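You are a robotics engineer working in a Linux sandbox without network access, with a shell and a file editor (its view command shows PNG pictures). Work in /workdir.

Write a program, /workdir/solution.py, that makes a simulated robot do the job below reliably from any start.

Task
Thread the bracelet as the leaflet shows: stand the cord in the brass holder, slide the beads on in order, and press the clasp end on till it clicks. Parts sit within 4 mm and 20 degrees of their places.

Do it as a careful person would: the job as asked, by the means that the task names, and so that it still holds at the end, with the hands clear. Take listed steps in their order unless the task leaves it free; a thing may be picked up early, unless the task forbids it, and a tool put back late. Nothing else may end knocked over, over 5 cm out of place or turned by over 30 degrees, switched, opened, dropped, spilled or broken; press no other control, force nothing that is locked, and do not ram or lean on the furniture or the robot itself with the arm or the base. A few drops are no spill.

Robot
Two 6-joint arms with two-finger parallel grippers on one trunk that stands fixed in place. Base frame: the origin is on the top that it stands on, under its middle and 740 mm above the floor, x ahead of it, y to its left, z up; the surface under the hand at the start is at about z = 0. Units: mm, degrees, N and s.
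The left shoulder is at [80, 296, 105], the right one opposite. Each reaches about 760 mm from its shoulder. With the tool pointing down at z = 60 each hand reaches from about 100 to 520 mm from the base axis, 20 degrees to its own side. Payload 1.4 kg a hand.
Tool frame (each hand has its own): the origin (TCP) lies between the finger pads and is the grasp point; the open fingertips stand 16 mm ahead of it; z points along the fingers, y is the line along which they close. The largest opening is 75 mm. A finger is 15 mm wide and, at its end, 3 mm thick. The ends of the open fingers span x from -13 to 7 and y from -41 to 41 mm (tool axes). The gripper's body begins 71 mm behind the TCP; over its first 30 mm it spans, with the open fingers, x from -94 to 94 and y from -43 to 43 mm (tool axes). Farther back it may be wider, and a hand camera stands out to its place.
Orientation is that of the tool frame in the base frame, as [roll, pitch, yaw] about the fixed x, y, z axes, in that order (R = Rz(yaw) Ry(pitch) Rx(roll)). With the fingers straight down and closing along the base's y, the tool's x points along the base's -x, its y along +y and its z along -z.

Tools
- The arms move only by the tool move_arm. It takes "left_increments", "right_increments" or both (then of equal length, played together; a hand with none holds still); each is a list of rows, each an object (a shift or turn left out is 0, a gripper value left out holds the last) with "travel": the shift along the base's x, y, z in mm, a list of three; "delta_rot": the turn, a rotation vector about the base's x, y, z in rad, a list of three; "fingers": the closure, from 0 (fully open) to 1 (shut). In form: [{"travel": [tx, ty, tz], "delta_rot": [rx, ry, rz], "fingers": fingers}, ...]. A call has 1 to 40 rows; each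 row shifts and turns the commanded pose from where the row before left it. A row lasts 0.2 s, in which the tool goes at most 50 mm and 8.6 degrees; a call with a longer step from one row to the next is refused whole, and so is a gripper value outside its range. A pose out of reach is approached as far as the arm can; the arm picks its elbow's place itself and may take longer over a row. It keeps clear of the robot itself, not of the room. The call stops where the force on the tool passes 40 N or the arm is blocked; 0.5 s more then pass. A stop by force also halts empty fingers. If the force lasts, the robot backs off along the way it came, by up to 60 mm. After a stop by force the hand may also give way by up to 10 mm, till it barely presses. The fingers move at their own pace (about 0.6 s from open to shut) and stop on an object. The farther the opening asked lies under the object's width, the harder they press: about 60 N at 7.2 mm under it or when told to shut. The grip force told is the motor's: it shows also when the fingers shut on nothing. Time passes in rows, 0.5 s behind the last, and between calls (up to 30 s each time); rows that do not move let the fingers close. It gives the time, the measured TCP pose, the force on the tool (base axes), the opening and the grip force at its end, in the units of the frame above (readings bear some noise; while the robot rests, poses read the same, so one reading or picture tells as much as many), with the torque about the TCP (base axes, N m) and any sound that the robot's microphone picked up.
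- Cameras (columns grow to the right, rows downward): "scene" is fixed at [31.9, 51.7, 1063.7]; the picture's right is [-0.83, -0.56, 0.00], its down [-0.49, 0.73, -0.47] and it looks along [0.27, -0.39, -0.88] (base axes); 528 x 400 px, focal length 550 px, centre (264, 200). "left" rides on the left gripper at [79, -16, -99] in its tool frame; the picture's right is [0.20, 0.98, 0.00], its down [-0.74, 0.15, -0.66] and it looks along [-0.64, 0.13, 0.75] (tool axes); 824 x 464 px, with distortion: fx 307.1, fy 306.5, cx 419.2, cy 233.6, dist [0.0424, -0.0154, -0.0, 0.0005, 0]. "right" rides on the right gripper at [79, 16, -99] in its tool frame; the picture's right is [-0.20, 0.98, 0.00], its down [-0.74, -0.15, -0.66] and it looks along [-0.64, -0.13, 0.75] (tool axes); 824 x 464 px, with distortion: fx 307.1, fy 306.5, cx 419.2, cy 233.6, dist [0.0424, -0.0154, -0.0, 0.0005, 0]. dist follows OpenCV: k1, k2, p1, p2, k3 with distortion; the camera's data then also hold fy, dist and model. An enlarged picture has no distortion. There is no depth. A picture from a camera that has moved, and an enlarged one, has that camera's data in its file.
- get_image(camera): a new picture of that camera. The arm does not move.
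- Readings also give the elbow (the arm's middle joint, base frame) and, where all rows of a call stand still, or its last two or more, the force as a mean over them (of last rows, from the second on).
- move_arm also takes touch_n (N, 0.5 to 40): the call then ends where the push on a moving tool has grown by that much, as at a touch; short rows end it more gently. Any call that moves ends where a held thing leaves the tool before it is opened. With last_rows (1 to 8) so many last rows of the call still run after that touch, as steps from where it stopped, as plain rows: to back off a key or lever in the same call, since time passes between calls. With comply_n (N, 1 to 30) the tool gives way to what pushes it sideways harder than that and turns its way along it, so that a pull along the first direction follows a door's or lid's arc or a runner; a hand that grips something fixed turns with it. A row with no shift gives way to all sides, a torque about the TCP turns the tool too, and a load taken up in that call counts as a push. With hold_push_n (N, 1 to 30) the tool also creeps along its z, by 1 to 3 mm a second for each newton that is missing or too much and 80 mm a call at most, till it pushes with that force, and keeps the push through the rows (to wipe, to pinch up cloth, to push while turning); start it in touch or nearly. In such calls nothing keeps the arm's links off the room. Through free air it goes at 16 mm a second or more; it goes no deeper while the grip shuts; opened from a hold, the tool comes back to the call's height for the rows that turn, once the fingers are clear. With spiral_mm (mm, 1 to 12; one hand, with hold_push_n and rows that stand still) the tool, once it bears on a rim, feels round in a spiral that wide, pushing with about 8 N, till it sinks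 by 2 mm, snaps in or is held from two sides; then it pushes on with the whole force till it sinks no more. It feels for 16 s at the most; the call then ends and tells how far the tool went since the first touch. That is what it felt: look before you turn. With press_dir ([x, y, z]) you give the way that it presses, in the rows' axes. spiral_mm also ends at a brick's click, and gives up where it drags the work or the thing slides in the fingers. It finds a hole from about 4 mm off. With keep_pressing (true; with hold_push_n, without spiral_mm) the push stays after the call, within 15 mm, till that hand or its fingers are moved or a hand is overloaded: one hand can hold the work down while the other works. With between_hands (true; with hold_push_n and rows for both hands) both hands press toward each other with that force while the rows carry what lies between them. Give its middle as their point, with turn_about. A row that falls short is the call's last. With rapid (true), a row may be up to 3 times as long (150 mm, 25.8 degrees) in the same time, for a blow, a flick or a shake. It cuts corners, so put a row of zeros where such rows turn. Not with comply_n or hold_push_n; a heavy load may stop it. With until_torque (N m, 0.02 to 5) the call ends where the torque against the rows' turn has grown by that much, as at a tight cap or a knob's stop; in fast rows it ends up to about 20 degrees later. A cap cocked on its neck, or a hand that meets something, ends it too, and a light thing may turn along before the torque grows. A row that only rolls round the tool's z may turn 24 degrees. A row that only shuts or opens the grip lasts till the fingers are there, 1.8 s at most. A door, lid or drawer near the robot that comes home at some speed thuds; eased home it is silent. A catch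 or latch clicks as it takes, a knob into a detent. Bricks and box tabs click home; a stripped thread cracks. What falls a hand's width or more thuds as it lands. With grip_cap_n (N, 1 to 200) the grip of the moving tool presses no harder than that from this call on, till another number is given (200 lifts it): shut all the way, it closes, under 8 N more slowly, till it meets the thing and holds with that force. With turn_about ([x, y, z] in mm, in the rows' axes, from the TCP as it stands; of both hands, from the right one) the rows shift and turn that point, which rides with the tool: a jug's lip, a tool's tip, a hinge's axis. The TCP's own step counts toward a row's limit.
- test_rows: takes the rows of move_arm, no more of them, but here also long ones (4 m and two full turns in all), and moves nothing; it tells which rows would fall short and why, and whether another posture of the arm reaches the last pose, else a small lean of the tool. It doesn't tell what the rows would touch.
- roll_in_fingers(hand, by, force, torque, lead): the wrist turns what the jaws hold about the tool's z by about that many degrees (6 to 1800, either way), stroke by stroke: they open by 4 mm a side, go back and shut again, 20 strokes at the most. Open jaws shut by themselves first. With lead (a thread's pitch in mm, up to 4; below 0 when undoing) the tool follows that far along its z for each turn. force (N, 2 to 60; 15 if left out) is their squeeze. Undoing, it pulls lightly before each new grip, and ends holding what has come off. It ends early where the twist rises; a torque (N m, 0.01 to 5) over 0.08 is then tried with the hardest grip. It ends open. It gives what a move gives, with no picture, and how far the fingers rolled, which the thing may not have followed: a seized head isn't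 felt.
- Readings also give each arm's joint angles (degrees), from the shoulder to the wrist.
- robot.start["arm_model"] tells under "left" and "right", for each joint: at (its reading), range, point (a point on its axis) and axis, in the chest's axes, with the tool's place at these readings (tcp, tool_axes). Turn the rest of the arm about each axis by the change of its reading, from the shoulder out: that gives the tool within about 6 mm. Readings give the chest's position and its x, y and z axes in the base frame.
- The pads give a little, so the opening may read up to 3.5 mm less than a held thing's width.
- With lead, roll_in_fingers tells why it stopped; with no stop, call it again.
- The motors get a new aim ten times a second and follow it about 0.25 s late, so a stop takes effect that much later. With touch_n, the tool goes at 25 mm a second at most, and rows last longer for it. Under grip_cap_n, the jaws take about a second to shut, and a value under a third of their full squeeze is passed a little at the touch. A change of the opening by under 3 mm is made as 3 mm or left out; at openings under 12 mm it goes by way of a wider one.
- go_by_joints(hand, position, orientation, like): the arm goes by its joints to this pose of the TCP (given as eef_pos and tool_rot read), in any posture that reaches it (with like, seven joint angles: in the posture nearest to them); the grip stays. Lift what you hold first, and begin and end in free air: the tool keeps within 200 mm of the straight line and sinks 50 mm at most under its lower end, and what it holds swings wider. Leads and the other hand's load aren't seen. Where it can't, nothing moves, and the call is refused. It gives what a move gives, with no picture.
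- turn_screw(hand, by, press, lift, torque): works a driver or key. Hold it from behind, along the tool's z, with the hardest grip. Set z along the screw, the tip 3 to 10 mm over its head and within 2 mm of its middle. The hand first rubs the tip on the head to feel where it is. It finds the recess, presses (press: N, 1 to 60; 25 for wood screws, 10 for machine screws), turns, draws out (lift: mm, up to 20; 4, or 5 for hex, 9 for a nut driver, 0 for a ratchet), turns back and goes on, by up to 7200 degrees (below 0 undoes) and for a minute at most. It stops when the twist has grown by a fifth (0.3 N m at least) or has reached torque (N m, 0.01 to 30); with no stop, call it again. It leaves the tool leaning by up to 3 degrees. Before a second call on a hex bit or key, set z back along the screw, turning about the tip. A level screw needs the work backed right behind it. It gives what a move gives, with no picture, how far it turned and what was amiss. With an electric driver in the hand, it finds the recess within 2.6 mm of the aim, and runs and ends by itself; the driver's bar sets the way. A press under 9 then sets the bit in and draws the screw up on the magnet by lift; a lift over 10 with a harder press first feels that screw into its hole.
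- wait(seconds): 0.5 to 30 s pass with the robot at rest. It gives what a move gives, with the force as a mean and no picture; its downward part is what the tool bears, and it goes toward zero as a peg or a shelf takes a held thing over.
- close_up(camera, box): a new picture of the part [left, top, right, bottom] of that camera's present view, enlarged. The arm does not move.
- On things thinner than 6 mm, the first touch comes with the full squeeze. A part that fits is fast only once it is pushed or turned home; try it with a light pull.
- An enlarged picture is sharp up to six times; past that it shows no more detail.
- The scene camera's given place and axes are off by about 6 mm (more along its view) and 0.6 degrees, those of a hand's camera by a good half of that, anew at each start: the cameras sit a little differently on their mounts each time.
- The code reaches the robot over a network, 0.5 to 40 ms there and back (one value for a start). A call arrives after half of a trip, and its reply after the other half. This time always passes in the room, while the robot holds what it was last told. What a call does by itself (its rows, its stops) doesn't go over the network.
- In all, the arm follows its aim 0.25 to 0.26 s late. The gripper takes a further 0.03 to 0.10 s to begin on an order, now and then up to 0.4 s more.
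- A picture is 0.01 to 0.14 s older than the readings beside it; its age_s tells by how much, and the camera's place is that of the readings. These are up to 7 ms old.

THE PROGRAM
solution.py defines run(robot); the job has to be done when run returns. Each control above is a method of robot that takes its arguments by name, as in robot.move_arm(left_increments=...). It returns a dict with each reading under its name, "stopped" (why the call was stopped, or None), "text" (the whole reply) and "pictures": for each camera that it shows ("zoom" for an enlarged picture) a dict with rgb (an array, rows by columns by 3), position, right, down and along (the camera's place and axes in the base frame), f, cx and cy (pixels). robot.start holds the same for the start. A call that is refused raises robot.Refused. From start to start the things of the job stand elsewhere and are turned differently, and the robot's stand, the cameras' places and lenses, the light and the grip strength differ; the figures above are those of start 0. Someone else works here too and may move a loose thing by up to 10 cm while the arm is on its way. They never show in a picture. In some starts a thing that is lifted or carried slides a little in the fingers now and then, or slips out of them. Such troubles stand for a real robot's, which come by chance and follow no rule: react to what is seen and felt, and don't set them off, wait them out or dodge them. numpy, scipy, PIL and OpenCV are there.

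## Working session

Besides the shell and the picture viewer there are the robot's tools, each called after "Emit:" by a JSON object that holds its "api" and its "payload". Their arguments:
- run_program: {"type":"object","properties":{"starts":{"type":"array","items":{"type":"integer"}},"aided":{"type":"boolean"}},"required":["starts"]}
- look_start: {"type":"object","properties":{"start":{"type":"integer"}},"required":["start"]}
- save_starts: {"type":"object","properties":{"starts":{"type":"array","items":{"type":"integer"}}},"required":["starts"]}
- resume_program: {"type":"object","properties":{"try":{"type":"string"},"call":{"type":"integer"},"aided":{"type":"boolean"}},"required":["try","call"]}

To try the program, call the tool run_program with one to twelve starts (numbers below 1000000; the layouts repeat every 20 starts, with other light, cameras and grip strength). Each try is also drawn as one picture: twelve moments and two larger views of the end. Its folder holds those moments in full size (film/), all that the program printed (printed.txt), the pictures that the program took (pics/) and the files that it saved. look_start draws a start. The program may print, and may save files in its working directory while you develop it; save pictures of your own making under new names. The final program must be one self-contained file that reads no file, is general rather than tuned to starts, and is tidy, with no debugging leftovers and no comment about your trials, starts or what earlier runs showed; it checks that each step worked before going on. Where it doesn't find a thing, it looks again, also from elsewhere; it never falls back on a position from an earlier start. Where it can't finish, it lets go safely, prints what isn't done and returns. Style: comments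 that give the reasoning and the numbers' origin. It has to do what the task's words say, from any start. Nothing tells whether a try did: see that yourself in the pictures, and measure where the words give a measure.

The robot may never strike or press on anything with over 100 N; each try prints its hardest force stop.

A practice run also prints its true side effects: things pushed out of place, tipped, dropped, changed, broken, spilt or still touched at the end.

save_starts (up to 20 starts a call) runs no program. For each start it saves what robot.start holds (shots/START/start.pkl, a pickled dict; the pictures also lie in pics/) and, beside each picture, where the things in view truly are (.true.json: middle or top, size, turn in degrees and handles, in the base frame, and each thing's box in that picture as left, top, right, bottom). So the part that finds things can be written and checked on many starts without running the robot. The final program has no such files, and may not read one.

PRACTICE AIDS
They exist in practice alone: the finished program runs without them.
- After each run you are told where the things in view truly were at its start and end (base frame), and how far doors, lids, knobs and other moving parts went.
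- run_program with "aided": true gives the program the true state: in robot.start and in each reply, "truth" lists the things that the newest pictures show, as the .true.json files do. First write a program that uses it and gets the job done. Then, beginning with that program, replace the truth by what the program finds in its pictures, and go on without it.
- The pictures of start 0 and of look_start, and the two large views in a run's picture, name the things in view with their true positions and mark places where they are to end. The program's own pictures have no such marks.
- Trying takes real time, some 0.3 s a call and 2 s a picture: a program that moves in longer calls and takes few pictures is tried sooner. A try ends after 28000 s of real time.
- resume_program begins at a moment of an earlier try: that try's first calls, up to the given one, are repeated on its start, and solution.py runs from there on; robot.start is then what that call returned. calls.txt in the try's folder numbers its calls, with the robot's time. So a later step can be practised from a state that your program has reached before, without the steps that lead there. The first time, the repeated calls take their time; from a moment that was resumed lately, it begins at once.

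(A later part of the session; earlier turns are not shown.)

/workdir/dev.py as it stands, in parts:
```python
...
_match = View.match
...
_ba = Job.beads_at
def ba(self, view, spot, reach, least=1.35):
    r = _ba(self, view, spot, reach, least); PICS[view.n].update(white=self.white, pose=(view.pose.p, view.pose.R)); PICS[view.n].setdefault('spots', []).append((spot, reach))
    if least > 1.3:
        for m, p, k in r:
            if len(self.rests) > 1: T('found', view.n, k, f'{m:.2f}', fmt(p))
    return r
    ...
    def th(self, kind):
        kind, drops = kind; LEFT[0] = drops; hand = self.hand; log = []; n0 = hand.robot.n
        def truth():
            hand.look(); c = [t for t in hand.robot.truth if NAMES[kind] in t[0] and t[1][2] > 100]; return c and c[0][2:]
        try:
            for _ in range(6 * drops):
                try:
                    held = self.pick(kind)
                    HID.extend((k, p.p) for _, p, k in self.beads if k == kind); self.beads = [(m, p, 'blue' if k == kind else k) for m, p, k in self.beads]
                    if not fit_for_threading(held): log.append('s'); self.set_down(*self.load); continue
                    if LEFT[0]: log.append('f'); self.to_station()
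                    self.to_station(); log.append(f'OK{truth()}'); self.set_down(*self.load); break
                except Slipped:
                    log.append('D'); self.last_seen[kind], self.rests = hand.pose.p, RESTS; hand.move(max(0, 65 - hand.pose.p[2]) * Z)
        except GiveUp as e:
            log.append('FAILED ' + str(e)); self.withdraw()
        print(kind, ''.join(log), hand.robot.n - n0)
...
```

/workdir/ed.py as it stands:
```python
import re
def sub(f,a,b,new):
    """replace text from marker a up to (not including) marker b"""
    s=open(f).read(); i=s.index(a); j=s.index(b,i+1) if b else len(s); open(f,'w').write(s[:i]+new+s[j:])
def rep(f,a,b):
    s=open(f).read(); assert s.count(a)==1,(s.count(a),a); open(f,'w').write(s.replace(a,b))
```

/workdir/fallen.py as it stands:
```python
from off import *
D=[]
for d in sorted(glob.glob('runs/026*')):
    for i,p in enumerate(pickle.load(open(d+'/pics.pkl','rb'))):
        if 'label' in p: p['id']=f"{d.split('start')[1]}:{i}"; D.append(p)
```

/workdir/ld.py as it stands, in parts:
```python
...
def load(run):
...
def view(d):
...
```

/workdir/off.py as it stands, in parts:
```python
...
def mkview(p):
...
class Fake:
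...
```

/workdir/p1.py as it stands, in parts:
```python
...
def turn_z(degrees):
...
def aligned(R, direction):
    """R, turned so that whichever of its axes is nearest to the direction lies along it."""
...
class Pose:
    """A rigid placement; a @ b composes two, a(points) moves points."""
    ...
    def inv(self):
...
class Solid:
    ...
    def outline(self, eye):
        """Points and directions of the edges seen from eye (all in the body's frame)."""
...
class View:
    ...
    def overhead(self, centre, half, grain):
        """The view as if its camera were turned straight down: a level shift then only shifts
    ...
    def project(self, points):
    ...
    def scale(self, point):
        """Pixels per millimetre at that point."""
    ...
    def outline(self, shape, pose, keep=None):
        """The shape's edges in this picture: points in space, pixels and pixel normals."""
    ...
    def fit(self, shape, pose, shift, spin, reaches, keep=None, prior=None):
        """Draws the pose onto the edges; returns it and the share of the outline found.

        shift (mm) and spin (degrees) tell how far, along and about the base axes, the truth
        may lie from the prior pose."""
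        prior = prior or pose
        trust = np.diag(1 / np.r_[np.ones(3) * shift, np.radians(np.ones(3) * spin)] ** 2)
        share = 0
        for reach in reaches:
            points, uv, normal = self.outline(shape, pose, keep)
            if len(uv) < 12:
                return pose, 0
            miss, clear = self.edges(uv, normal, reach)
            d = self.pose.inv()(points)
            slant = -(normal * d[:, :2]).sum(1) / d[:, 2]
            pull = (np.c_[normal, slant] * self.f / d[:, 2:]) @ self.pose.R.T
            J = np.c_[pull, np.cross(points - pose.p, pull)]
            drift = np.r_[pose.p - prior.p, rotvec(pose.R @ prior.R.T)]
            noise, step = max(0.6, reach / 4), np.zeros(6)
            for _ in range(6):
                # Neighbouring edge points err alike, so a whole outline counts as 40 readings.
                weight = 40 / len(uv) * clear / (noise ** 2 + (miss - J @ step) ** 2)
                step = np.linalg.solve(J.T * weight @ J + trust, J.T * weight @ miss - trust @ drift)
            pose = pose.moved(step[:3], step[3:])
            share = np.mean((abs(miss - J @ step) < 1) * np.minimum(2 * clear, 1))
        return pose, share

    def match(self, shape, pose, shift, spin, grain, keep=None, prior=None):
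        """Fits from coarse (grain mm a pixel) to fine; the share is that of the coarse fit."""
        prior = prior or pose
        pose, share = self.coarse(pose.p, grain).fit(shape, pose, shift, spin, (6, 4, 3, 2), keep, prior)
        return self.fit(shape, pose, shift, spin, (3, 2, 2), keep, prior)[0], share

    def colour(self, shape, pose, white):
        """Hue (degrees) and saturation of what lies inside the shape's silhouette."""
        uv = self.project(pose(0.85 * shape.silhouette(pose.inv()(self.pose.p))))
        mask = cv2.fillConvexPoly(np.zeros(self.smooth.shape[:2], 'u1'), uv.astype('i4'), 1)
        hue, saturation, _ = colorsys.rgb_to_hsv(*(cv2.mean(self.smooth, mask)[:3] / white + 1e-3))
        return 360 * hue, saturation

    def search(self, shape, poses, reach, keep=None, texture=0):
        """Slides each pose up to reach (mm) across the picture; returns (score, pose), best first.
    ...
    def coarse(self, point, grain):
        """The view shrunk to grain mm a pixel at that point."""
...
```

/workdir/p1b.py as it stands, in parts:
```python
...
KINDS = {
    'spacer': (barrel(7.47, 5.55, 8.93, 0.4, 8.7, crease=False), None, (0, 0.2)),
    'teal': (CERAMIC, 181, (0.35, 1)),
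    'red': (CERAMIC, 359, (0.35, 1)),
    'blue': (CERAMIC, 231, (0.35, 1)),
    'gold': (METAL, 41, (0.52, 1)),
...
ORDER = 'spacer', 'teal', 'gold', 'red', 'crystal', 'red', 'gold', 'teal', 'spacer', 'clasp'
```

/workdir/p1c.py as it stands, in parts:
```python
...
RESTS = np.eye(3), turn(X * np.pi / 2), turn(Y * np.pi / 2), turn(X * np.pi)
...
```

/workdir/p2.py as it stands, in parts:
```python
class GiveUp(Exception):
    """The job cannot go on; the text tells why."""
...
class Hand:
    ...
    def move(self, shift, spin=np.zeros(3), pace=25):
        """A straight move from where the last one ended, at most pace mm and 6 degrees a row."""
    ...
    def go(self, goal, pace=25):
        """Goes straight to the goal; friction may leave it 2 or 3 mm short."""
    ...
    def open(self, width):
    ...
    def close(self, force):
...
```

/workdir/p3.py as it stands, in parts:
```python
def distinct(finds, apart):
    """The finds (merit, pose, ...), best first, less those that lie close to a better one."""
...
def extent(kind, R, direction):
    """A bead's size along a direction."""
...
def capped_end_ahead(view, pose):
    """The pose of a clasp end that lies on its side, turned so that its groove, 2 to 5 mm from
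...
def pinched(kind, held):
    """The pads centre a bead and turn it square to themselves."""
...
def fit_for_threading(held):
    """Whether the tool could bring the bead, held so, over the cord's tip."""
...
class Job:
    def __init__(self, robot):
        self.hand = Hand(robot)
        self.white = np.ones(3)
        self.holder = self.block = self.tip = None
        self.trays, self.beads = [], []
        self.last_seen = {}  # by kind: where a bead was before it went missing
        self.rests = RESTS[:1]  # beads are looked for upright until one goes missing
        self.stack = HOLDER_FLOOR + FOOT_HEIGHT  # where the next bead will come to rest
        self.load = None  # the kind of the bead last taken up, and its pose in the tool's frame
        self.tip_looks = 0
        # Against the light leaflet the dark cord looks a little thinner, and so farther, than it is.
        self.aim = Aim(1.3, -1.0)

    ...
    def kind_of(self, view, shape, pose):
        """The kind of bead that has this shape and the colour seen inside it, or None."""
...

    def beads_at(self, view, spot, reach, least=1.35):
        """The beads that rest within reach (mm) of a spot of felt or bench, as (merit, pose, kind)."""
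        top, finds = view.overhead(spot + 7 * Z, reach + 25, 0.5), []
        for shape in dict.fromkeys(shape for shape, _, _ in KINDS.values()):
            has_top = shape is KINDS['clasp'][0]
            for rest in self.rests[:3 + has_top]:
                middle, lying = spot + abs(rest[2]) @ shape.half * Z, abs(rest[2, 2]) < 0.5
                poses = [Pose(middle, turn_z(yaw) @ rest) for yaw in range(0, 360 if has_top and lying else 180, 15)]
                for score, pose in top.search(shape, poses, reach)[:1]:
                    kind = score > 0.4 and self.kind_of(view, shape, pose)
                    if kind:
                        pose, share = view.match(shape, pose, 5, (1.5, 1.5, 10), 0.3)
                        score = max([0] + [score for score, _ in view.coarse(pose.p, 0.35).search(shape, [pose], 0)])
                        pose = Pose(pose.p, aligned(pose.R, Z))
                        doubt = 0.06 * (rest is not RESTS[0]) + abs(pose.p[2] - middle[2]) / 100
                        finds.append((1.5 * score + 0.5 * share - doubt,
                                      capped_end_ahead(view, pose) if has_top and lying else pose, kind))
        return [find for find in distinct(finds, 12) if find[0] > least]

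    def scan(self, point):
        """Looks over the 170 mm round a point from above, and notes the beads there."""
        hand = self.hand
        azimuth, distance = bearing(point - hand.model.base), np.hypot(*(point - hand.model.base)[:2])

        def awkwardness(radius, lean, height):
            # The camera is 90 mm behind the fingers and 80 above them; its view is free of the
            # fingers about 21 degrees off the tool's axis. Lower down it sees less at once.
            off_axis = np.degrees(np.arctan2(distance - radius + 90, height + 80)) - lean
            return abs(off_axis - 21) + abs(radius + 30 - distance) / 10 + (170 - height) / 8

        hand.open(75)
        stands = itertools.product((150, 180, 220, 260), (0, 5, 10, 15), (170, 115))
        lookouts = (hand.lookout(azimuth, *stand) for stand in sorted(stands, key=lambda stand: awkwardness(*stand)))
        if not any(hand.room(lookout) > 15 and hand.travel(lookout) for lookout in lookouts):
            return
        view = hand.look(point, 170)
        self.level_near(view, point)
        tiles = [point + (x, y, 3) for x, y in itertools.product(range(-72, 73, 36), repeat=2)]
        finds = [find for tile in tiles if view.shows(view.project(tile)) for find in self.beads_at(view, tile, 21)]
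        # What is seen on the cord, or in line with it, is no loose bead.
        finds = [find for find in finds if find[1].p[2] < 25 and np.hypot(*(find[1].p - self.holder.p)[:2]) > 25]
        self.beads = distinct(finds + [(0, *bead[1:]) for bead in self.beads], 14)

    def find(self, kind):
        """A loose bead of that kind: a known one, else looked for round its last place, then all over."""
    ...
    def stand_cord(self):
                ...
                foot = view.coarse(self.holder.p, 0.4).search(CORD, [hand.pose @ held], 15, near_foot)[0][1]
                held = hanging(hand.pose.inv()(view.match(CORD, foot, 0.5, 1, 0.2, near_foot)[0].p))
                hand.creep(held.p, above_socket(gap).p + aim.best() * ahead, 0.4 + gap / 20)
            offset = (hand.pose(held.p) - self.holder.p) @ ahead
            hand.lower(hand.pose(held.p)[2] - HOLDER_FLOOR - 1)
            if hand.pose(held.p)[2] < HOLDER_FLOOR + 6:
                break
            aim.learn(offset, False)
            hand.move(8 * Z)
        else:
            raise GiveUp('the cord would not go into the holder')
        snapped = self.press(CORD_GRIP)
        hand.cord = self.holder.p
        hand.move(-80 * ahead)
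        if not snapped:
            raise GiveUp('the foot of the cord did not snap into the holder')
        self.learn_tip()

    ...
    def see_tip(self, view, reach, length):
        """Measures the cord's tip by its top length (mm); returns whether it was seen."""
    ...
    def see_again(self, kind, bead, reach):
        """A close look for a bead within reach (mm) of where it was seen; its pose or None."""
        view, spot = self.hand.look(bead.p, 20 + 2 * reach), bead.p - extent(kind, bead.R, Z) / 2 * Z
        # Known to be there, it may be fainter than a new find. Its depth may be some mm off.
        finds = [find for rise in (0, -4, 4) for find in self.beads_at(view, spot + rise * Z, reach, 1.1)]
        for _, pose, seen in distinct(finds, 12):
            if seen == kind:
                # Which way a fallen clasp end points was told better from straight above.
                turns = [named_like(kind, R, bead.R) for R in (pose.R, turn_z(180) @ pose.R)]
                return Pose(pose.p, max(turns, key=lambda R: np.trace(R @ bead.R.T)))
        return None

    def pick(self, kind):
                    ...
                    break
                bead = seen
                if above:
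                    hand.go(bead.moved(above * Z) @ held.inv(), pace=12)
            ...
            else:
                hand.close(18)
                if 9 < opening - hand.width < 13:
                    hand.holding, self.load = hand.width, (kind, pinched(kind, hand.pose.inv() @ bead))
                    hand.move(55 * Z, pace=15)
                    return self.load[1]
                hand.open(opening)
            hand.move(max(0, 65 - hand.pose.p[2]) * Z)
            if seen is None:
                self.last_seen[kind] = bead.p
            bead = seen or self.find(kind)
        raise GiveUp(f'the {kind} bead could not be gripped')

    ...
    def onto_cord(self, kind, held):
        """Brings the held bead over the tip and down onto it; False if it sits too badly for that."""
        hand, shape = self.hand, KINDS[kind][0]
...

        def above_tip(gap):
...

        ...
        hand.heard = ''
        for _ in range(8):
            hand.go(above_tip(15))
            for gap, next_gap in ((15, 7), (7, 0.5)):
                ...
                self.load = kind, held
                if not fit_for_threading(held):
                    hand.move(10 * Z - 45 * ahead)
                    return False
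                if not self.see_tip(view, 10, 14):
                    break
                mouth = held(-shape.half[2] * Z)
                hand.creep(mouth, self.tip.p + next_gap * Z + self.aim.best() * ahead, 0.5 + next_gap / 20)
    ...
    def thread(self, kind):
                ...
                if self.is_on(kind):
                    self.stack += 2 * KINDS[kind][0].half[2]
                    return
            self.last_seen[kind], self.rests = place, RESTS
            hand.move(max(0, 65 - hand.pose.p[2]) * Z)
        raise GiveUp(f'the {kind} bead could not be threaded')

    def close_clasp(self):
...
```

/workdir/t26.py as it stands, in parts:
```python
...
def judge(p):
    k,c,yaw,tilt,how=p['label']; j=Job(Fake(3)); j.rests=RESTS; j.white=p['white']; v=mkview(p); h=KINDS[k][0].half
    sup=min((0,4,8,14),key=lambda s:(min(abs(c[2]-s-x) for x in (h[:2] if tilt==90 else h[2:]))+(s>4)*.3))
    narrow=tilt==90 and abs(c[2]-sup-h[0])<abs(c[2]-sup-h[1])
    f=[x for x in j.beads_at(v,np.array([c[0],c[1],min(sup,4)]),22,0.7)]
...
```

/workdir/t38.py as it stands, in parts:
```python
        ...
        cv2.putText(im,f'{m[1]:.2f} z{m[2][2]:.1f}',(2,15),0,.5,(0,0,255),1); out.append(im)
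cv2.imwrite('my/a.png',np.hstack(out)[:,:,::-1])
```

```bash
cd /workdir && python - <<'E'
from ed import *
sub('p1.py','    def match(','    def colour(','''    def match(self, shape, pose, shift, spin, grain, keep=None, reaches=(6, 4, 3, 2)):
        """Fits from coarse (grain mm a pixel) to fine; the share is that of the coarse fit."""
        rough, share = self.coarse(pose.p, grain).fit(shape, pose, shift, spin, reaches, keep)
        return self.fit(shape, rough, shift, spin, (3, 2, 2), keep, pose)[0], share

''')
sub('p3.py','    def beads_at(','    def scan(','''    def beads_at(self, view, spot, reach, least=1.5, likely=RESTS[0]):
        """The beads that rest within reach (mm) of a spot of felt or bench, as (merit, pose, kind).

        A bead in full view has a merit of about 2; corners and shadows come to 1.4 or so."""
        top, finds = view.overhead(spot + 7 * Z, reach + 25, 0.5), []
        for shape in dict.fromkeys(KINDS[kind][0] for kind in self.loose):
            has_top = shape is KINDS['clasp'][0]
            may_lie = any(KINDS[kind][0] is shape for kind in self.missed)
            for rest in RESTS[:3 + has_top if may_lie else 1]:
                middle, pointing = spot + abs(rest[2]) @ shape.half * Z, has_top and abs(rest[2, 2]) < 0.5
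                poses = [Pose(middle, turn_z(yaw) @ rest) for yaw in range(0, 360 if pointing else 180, 15)]
                for score, guess in top.search(shape, poses, reach, texture=0.7)[:1]:
                    kind = score > 0.5 and self.kind_of(view, shape, guess)
                    # Ribs and studs may lead a wide fit astray, so a narrow one is tried too.
                    for reaches in [(6, 4, 3, 2), (3, 3, 2)] * bool(kind):
                        pose, share = view.match(shape, guess, (4, 4, 3), (1.5, 1.5, 10), 0.3, reaches=reaches)
                        scores = view.coarse(pose.p, 0.35).search(shape, [pose], 0, texture=0.7)
                        doubt = 0.1 * (abs(rest[2]) @ abs(likely[2]) < 0.5) + abs(pose.p[2] - middle[2]) / 100
                        pose = Pose(pose.p, aligned(pose.R, Z))
                        finds += [(1.5 * score + 0.5 * share - doubt,
                                   capped_end_ahead(view, pose) if pointing else pose, kind) for score, _ in scores]
        return [find for find in distinct(finds, 12) if find[0] > least]

''')
rep('p3.py','''        self.last_seen = {}  # by kind: where a bead was before it went missing
        self.rests = RESTS[:1]  # beads are looked for upright until one goes missing
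''','''        self.loose = [*ORDER, 'blue', 'copper']  # the beads that are not on the cord
        self.last_seen = {}  # by kind: where a bead was before it went missing
        self.missed = set()  # the kinds that are looked for on their sides as well as upright
        self.refuted = []  # the places where a close look did not bear out a find
''')
rep('p3.py','''        self.beads = distinct(finds + [(0, *bead[1:]) for bead in self.beads], 14)
''','''        finds = [(merit - 0.2 * sum(np.linalg.norm(pose.p - place) < 15 for place in self.refuted), pose, kind)
                 for merit, pose, kind in finds]
        finds = [find for find in finds if find[0] > 1.5]
        others = [bead for bead in self.beads if all(np.linalg.norm(bead[1].p - find[1].p) > 14 for find in finds)]
        self.beads = distinct(finds + others, 14)
''')
rep('p3.py',"            self.rests = RESTS\n","            self.missed.add(kind)\n")
rep('p3.py',"self.beads_at(view, spot + rise * Z, reach, 1.1)]","self.beads_at(view, spot + rise * Z, reach, 1.3, bead.R)]")
rep('p3.py','''                hand.close(18)
                if 9 < opening - hand.width < 13:
                    hand.holding, self.load = hand.width, (kind, pinched(kind, hand.pose.inv() @ bead))
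                    hand.move(55 * Z, pace=15)
                    return self.load[1]
                hand.open(opening)
''','''                hand.close(18)
                # The pads give by about 1 mm. The width also tells on which side a fallen bead lies.
                for quarter in (0, 90):
                    held = pinched(kind, hand.pose.inv() @ bead @ Pose(R=turn_z(quarter)))
                    if abs(extent(kind, held.R, Y) - 1 - hand.width) < 2:
                        hand.holding, self.load = hand.width, (kind, held)
                        hand.move(55 * Z, pace=15)
                        return held
                hand.open(opening)
''')
rep('p3.py','''                self.last_seen[kind] = bead.p
            bead = seen''','''                self.last_seen[kind] = bead.p
                self.refuted.append(bead.p)
            bead = seen''')
rep('p3.py','''        for _ in range(8):
            hand.go(above_tip(15))''','''        for _ in range(6):
            hand.go(above_tip(15))''')
rep('p3.py','''                if not fit_for_threading(held):
                    hand.move(10 * Z - 45 * ahead)
                    return False
                if not self.see_tip(view, 10, 14):
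                    break
''','''                if not (fit_for_threading(held) and self.see_tip(view, 10, 14)):
                    break
''')
rep('p3.py','''            hand.move(8 * Z)
        raise GiveUp(f'the {kind} bead would not go onto the cord')
''','''            hand.move(8 * Z)
            if not fit_for_threading(held):
                break
        hand.move(-45 * ahead)
        return False
''')
rep('p3.py','False if it sits too badly for that.','False if it has to be gripped anew.')
rep('p3.py','''                    self.stack += 2 * KINDS[kind][0].half[2]
                    return
            self.last_seen[kind], self.rests = place, RESTS
''','''                    self.stack += 2 * KINDS[kind][0].half[2]
                    self.loose.remove(kind)
                    return
            self.last_seen[kind] = place
            self.missed.add(kind)
''')
rep('dev.py',"def match(self, shape, pose, shift, spin, grain, keep=None, prior=None):\n    p, s = _match(self, shape, pose, shift, spin, grain, keep, prior)","def match(self, shape, pose, shift, spin, grain, keep=None, reaches=(6, 4, 3, 2)):\n    p, s = _match(self, shape, pose, shift, spin, grain, keep, reaches)")
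rep('dev.py',"def ba(self, view, spot, reach, least=1.35):\n    r = _ba(self, view, spot, reach, least)","def ba(self, view, spot, reach, least=1.5, likely=RESTS[0]):\n    r = _ba(self, view, spot, reach, least, likely)")
rep('dev.py',"if least > 1.3:","if least > 1.4:")
rep('dev.py',"if len(self.rests) > 1:","if self.missed or m < 1.7:")
rep('dev.py',"self.last_seen[kind], self.rests = hand.pose.p, RESTS;","self.last_seen[kind] = hand.pose.p; self.missed.add(kind);")
E
cat > t41.py <<'E'
# full scans with the real code: low true merits and ghosts
from scans import *
MISS=set(sys.argv[1].split())
def one(p):
    j=Job(Fake(3)); j.white=p['white']; j.missed=MISS; v=mkview(p)
    F=distinct([f for s,r in p['spots'] for f in j.beads_at(v,s,r,1.3) if f[1].p[2]<25],14)
    return p['id'],[(m,k,q.p,q.R) for m,q,k in F]
T=[p for i,p in enumerate(S) if not p['id'].startswith('024') and (p['id'].startswith('027') or not MISS or i%2)]
t=time.time()
with mp.Pool(2) as pool: R=pool.map(one,T,1)
pickle.dump(R,open('my/t41.pkl','wb')); print(len(R),time.time()-t)
by=collections.defaultdict(list)
for i,F in R:
    for m,k,p,r in F: by[k].append((round(m,2),i[1:],int(abs(r[2])@[2,1,0]+.5)))
for k in by: print(k,len(by[k]),' '.join(f'{m:.2f}@{i}r{r}' for m,i,r in sorted(by[k]) if m<1.72))
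E
export OMP_NUM_THREADS=1 OPENBLAS_NUM_THREADS=1; python t41.py ''
```

```text
67 239.69009256362915
spacer 55 1.47@26_13:30r0
gold 61 
copper 35 1.70@21_36:6r0
crystal 31 1.52@27_26:69r0 1.55@27_26:64r0 1.71@26_13:27r0
red 48 1.54@21_36:7r0
teal 49 1.47@21_36:7r0
blue 26 
clasp 23 1.33@27_44:7r0 1.35@21_36:45r0
```

```bash
cd /workdir && cat > t42.py <<'E'
from scans import *
R=dict(pickle.load(open('my/t41.pkl','rb'))); out=[]
for a in sys.argv[1].split():
    i,k=a.split('/'); p=[p for p in S if p['id']=='0'+i][0]; v=mkview(p); m,_,c,r=min([f for f in R['0'+i] if f[1]==k],key=lambda f:f[0])
    uv=v.project(c); h=20*v.scale(c); M=np.array([[120/h,0,120-(uv[0]-.5)*120/h],[0,120/h,120-(uv[1]-.5)*120/h]])
    im=cv2.warpAffine(v.rgb,M,(240,240),flags=cv2.INTER_CUBIC)
    for u in v.outline(KINDS[k][0],Pose(c,r))[1]: cv2.circle(im,tuple(int(x) for x in (u-uv)*120/h+120),1,(255,0,0),-1)
    cv2.putText(im,f"{a} {m:.2f} z{c[2]:.1f}",(2,12),0,.42,(0,0,255),1); out.append(im)
while len(out)%6: out.append(out[0]*0)
cv2.imwrite('my/a.png',np.vstack([np.hstack(out[i:i+6]) for i in range(0,len(out),6)])[:,:,::-1])
E
python t42.py '27_26:69/crystal 27_26:64/crystal 27_26:7/crystal 26_13:30/spacer 27_44:7/clasp 21_36:45/clasp'
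```

```text
(no output)
```

View /workdir/my/a.png

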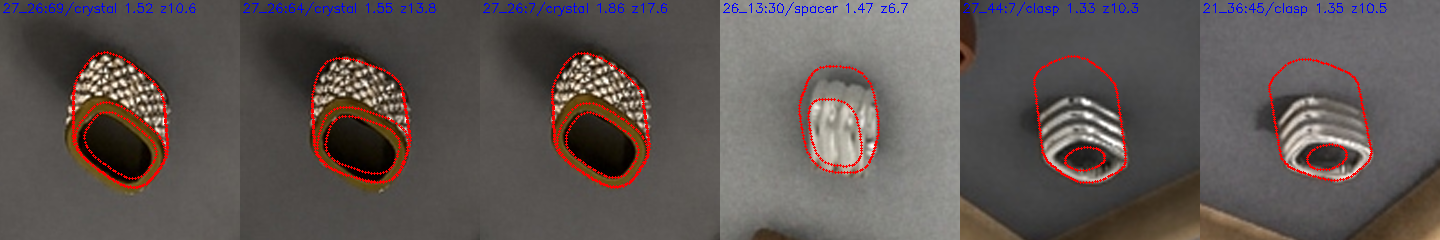

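```bash
cd /workdir && python - <<'E'
import pickle,numpy as np,collections
np.set_printoptions(precision=0,suppress=True)
R=dict(pickle.load(open('my/t41.pkl','rb')))
for i in ('027_44:7','021_36:45'): print(i,[(round(m,2),k,p) for m,k,p,r in R[i]])
print([(i,len([f for f in F if f[0]>1.5])) for i,F in R.items() if i.endswith((':6',':7')) and len([f for f in F if f[0]>1.5])!=6])
E
```

```text
027_44:7 [(np.float64(2.38), 'spacer', array([343., 103.,   5.])), (np.float64(2.35), 'spacer', array([291.,  65.,   4.])), (np.float64(2.17), 'gold', array([330.,  14.,   7.])), (np.float64(2.16), 'crystal', array([283.,  18.,  13.])), (np.float64(2.1), 'gold', array([295., 106.,   8.])), (np.float64(2.02), 'copper', array([336.,  57.,   7.])), (np.float64(1.33), 'clasp', array([335.,  92.,  10.]))]
021_36:45 [(np.float64(2.24), 'spacer', array([217., 141.,   4.])), (np.float64(2.17), 'gold', array([249.,  57.,   6.])), (np.float64(2.07), 'crystal', array([205.,  38.,  14.])), (np.float64(2.02), 'copper', array([232.,  97.,   7.])), (np.float64(1.35), 'clasp', array([212., 128.,  10.]))]
[('021_36:7', 5), ('026_25:6', 5)]
```

```bash
cd /workdir && python - <<'E'
from ed import *
rep('p3.py',"texture=0.7)[:1]:","texture=0.7)[:2]:")
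s=open('t26.py').read().replace("j.rests=RESTS;","j.missed={k}; j.loose=['clasp','blue','copper'] if k=='clasp' else j.loose;").replace("narrow=tilt==90 and","narrow=tilt==90 and c[2]!=13 and")
open('t26.py','w').write(s)
E
cat > t43.py <<'E'
from scans import *
for i in '027_26:69 027_26:64 026_13:27 026_13:22'.split():
    p=[p for p in S if p['id']==i][0]; j=Job(Fake(3)); j.white=p['white']; v=mkview(p); t=time.time()
    print(i,[(round(m,2),k) for m,q,k in distinct([f for s,r in p['spots'] for f in j.beads_at(v,s,r,1.3)],14)],round(time.time()-t))
E
export OMP_NUM_THREADS=1 OPENBLAS_NUM_THREADS=1; python t43.py | sed 's/np.float64//g'; python t26.py '.*'
```

```text
027_26:69 [((2.21), 'gold'), ((2.17), 'spacer'), ((2.08), 'copper'), ((1.64), 'crystal')] 8
027_26:64 [((2.18), 'gold'), ((2.15), 'spacer'), ((2.02), 'copper'), ((1.55), 'crystal')] 9
026_13:27 [((2.12), 'gold'), ((1.97), 'crystal')] 7
026_13:22 [((2.36), 'spacer'), ((2.28), 'gold'), ((2.25), 'gold'), ((2.11), 'copper'), ((1.9), 'crystal')] 8
near clasp 1.85 1.87 1.88 1.96 1.97
near crystal 1.08 1.56 1.93 1.99 2.02 2.22
near gold 1.37 1.94
near red 1.73 1.86 2.06 [3:55 0.0 None]
near spacer 1.70 1.73 1.77 1.85 2.15 2.17 [10:41 0.0 cl0 1.12] [10:56 0.0 sp0 1.56] [13:82 0.0 sp2 1.64] [7:50 0.0 sp0 1.92]
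scan clasp 1.64 1.76 1.84 1.87 1.88 1.88 1.93 1.95 1.95 1.97 1.99 2.00 2.07 2.11 [10:59 0.0 cl1 1.16]
scan crystal 1.46 1.52 1.63 1.75 1.78 1.80 1.85 1.85 1.86 1.87 1.89 1.91 2.01 2.07 [10:42 0.0 cr0 1.51]
scan gold 1.73 1.76 1.81 1.96 1.99 1.99
scan red 1.47 1.52 1.55 1.56 1.57 1.59 1.65 1.66 1.72 1.90 1.90 1.98
scan spacer 1.58 1.68 1.71 1.73 1.74 1.84 1.88 2.03 2.09 2.12 2.13 2.15 2.19 2.22 2.23 2.24 2.25 2.28 2.29 2.30 2.34 2.35 2.37 2.39 2.46 [13:55 0.0 sp0 1.78] [13:59 0.0 sp0 1.82] [13:76 0.0 sp2 1.72] [13:80 0.0 sp2 1.74]
zoom clasp 1.81 1.83 1.93 1.94 1.95 1.96 1.97 1.98 2.01 2.04 2.04 2.14 2.15 2.19 [10:60 0.0 cl1 1.26]
zoom crystal 1.64 1.68 1.71 1.88 1.94 1.98 2.00 2.02 2.02 2.07 2.10 2.13 2.13 2.14 2.14
zoom gold 1.91 1.92 1.92 2.07 2.08 2.11
zoom red 1.56 1.75 1.79 1.79 1.79 1.80 1.82 1.90 1.91 2.10 2.11 2.13
zoom spacer 1.78 1.79 1.80 1.81 1.84 1.85 1.90 1.97 2.06 2.16 2.16 2.18 2.29 2.33 2.33 2.34 2.34 2.36 2.37 2.37 2.38 2.38 2.42 2.51 2.56 2.57 [10:51 0.0 sp0 1.84] [13:56 0.0 sp0 1.89] [13:77 0.0 sp2 1.82]
166 of 181 80s
```

```bash
cd /workdir && ls && wc -l p1.py p1b.py p1c.py p2.py p3.py dev.py && cat mk.sh && cat dev.py
```

```text
__pycache__
crops.py
dev.py
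ed.py
ev.sh
exp.py
fallen.py
kin.py
kin0.py
lay.py
ld.py
lib0.py
lib1.py
mk.sh
mkx.sh
mont.py
moved.py
multi.py
my
off.py
p1.py
p1b.py
p1c.py
p2.py
p3.py
pa1.py
pa2.py
pa3.py
pics
runs
scan.py
scans.py
sec.sh
shots
show.py
shp.py
solution.py
start0
t1.py
t10.py
t11.py
t12.py
t13.py
t14.py
t15.py
t16.py
t17.py
t2.py
t20.py
t21.py
t22.py
t23.py
t24.py
t25.py
t26.py
t27.py
t28.py
t29.py
t3.py
t30.py
t31.py
t32.py
t33.py
t34.py
t35.py
t36.py
t37.py
t38.py
t39.py
t4.py
t40.py
t41.py
t42.py
t43.py
t5.py
t6.py
t7.py
t8.py
t9.py
tr.sh
trays.py
vis0.py
  267 p1.py
   31 p1b.py
   57 p1c.py
  300 p2.py
  744 p3.py
  141 dev.py
 1540 total
#!/bin/sh
cd /workdir
if [ "$1" = final ]; then cat p1.py p1b.py p1c.py p2.py p3.py > solution.py; else cat p1.py p1b.py p1c.py p2.py p3.py dev.py > solution.py; fi
python -m py_compile solution.py && python -m pyflakes solution.py 2>/dev/null | grep -v "imported but"
true


# ---------------- development wrapper (not part of the final program)
import pickle, traceback, functools, os, time
np.set_printoptions(precision=1, suppress=True, linewidth=200)
TR = open('trace.txt', 'w'); DEPTH = [0]; PICS = []; TRUTH = {}; NOTES = []; STATS = []
def T(*a): print('  ' * DEPTH[0] + ' '.join(str(x) for x in a), file=TR, flush=True)
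def fmt(x):
    if isinstance(x, Pose): return f'<{x.p} y{bearing(x.R[:,0]):.0f} t{np.degrees(np.arccos(np.clip(abs(x.R[2,2]),0,1))):.1f}>'
    if isinstance(x, (tuple, list)): return '(' + ','.join(fmt(y) for y in x[:12]) + ')'
    if isinstance(x, (float, np.floating)): return f'{x:.2f}'
    if isinstance(x, (np.ndarray, str, int, bool, np.bool_)) or x is None: return str(x)
    if isinstance(x, View): return f'v{getattr(x, "n", "")}'
    return SHN.get(id(x), '_')
SHN = {id(v[0]): k for k, v in KINDS.items()}; SHN.update({id(globals()[k]): k for k in ('TRAY', 'HOLDER', 'BLOCK', 'CORD', 'TIP')})
def traced(cls, name, pre=False):
    f = getattr(cls, name) if cls else globals()[name]
    @functools.wraps(f)
    def g(*a, **k):
        s = name + fmt(a[1:] if cls else a)
        if pre: T(s)
        DEPTH[0] += 1
        try: r = f(*a, **k)
        finally: DEPTH[0] -= 1
        if not pre or r is not None: T('=' if pre else s + ' =', fmt(r))
        return r
    setattr(cls, name, g) if cls else globals().__setitem__(name, g)
for n in ('survey', 'scan', 'find', 'take_cord', 'stand_cord', 'press', 'learn_tip', 'pick', 'set_down', 'onto_cord', 'close_clasp', 'thread') + tuple(n for n in ('stand_up', 'recover') if hasattr(Job, n)): traced(Job, n, True)
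for n in ('level_on', 'in_hand', 'see_tip', 'bare_down_to', 'see_shaft', 'is_on', 'see_again', 'cord_lean'): traced(Job, n)
for n in ('go', 'lower', 'travel'): traced(Hand, n)
traced(None, 'fingertip_error')
_creep = Hand.creep; QUIET = [False]
def creep(self, point, goal, within):
    e0 = goal - self.pose(point); n = self.robot.n; QUIET[0] = True
    try: r = _creep(self, point, goal, within)
    finally: QUIET[0] = False
    T('creep', e0, '->', goal - self.pose(point), 'in', self.robot.n - n, '' if r else 'BLOCKED'); return r
Hand.creep = creep
_look = Hand.look
def look(self, *a):
    v = _look(self, *a); v.n = len(PICS); v.marks = []
    PICS.append(dict(jpg=cv2.imencode('.jpg', v.rgb[:, :, ::-1], [1, 97])[1], f=v.f, centre=v.centre, pose=(v.pose.p, v.pose.R), hand=(self.pose.p, self.pose.R), marks=v.marks, width=self.width, truth=self.robot.truth, mount=(self.mount.p, self.mount.R)))
    return v
Hand.look = look
_match = View.match
def match(self, shape, pose, shift, spin, grain, keep=None, reaches=(6, 4, 3, 2)):
    p, s = _match(self, shape, pose, shift, spin, grain, keep, reaches)
    if hasattr(self, 'marks'): self.marks.append((SHN.get(id(shape)), s, p.p, p.R, self.outline(shape, p, keep)[1].astype('f2')))
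    if shape in (TIP, CORD) or keep is not None: T('~', SHN.get(id(shape)), f'{s:.2f}', fmt(p), 'd', p.p - pose.p)
    return p, s
View.match = match
_ih = Job.in_hand
def ih(self, view, shape, held):
    r = _ih(self, view, shape, held); PICS[view.n].update(kind=SHN[id(shape)], prior=(held.p, held.R), held=(r.p, r.R), tip=(self.tip.p, self.tip.R)); return r
Job.in_hand = ih
_bd = Job.bare_down_to
def bd(self):
    r = _bd(self); PICS[-1].update(stack=self.stack, top=r, holder=(self.holder.p, self.holder.R), tip=(self.tip.p, self.tip.R)); T('stack', self.stack); return r
Job.bare_down_to = bd
_ba = Job.beads_at
def ba(self, view, spot, reach, least=1.5, likely=RESTS[0]):
    r = _ba(self, view, spot, reach, least, likely); PICS[view.n].update(white=self.white, pose=(view.pose.p, view.pose.R)); PICS[view.n].setdefault('spots', []).append((spot, reach))
    if least > 1.4:
        for m, p, k in r:
            if self.missed or m < 1.7: T('found', view.n, k, f'{m:.2f}', fmt(p))
    return r
Job.beads_at = ba
DROPS = 0
if DROPS:
    _ts = Job.to_station; _send = Hand.send; ARM = [False]; RNG = []; LEFT = [0]
    def ts(self):
        ARM[0] = LEFT[0] > 0
        try: _ts(self)
        finally: ARM[0] = False
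    def send(self, rows, **k):
        if ARM[0] and self.holding:
            ARM[0] = False; LEFT[0] -= 1; cut = RNG[0].integers(1, len(rows) - 3); self.holding = 0
            _send(self, rows[:cut] + [dict(r, fingers=0.6) for r in rows[cut:cut + 2]] + [{}] * 5); T('DROP at', self.pose.p); _send(self, [{'fingers': 1}]); raise Slipped
        return _send(self, rows, **k)
    Job.to_station = ts; Hand.send = send
    HID = []; NAMES = dict(spacer='ribbed', clasp='clasp', crystal='crystal', gold='gold barrel', red='red ceramic', teal='teal ceramic')
    _sc = Job.scan
    def sc(self, point):
        _sc(self, point); self.beads = [(m, p, 'blue' if any(k == h and np.linalg.norm(p.p - q) < 24 for h, q in HID) else k) for m, p, k in self.beads]
    Job.scan = sc
    def th(self, kind):
        kind, drops = kind; LEFT[0] = drops; hand = self.hand; log = []; n0 = hand.robot.n
        def truth():
            hand.look(); c = [t for t in hand.robot.truth if NAMES[kind] in t[0] and t[1][2] > 100]; return c and c[0][2:]
        try:
            for _ in range(6 * drops):
                try:
                    held = self.pick(kind)
                    HID.extend((k, p.p) for _, p, k in self.beads if k == kind); self.beads = [(m, p, 'blue' if k == kind else k) for m, p, k in self.beads]
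                    if not fit_for_threading(held): log.append('s'); self.set_down(*self.load); continue
                    if LEFT[0]: log.append('f'); self.to_station()
                    self.to_station(); log.append(f'OK{truth()}'); self.set_down(*self.load); break
                except Slipped:
                    log.append('D'); self.last_seen[kind] = hand.pose.p; self.missed.add(kind); hand.move(max(0, 65 - hand.pose.p[2]) * Z)
        except GiveUp as e:
            log.append('FAILED ' + str(e)); self.withdraw()
        print(kind, ''.join(log), hand.robot.n - n0)
    Job.thread = th; Job.close_clasp = lambda self: None
_learn = Aim.learn
def learn(self, offset, hit):
    b = self.best(); _learn(self, offset, hit); T('AIM', f'{b:.1f} got {offset:.1f}', 'hit' if hit else 'MISS'); STATS.append(hit)
Aim.learn = learn
_level = Hand.level
def level(self, seen):
    r = _level(self, seen); T('~frame', np.degrees(rotvec(self.tilt)), f'{self.rise:.1f}'); return r
Hand.level = level
class Spy:
    def __init__(s, robot): s.Refused = robot.Refused; s.r = robot; s.start = robot.start; s.n = 0; s.t = 0; s.see(robot.start)
    def see(s, r):
        s.truth = [(t['name'], t['centre'], t['yaw'], t['tilt']) for t in r.get('truth') or []]
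        for t in r.get('truth') or []:
            if not any(k in t['name'] for k in ('ceramic', 'gold barrel', 'ribbed', 'crystal', 'clasp', 'tray', 'bracelet cord', 'copper')): continue
            key = (t['name'], tuple(t['centre']), t['yaw'], t['tilt'])
            if key not in TRUTH: TRUTH[key] = 1; T('#', t['name'], t['centre'], t['yaw'], t['tilt'])
    def __getattr__(s, name):
        def call(**k):
            r = getattr(s.r, name)(**k); s.n += 1; s.t = r.get('t', s.t)
            if name == 'move_arm':
                rows = k['right_increments']; d = sum((np.array(x.get('travel', [0, 0, 0.])) for x in rows))
                if not QUIET[0] or r['stopped'] or r.get('heard'): T(f'.{s.n} t{r["t"]} n{len(rows)}', d, '->', r['right_eef_pos'], 'F', r.get('right_mean force', r['right_contact_force']), 'w', r['right_width'], r.get('heard') or '', r['stopped'] or '')
                if r['stopped']: NOTES.append(f'{s.n}:' + r['stopped'][:70])
            elif name == 'test_rows':
                if 'every' not in r['text']: T('?', r['text'][22:110])
            else: s.see(r)
            return r
        return call
_run = run
def run(robot):
    spy = Spy(robot); t0 = time.process_time()
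    if DROPS:
        RNG.append(np.random.default_rng(int(abs(sum(robot.start['right_eef_pos']) * 10))))
        globals()['ORDER'] = [('clasp', 3), ('spacer', 2), ('crystal', 2), ('gold', 2), ('red', 2)]
    try: _run(spy)
    except Exception: print(traceback.format_exc()[-700:])
    pickle.dump(PICS, open('pics.pkl', 'wb'))
    print(f'calls {spy.n} pics {len(PICS)} t {spy.t:.0f} cpu {time.process_time() - t0:.0f}', 'tries', ''.join('+' if h else '-' for h in STATS), NOTES[:4])
```

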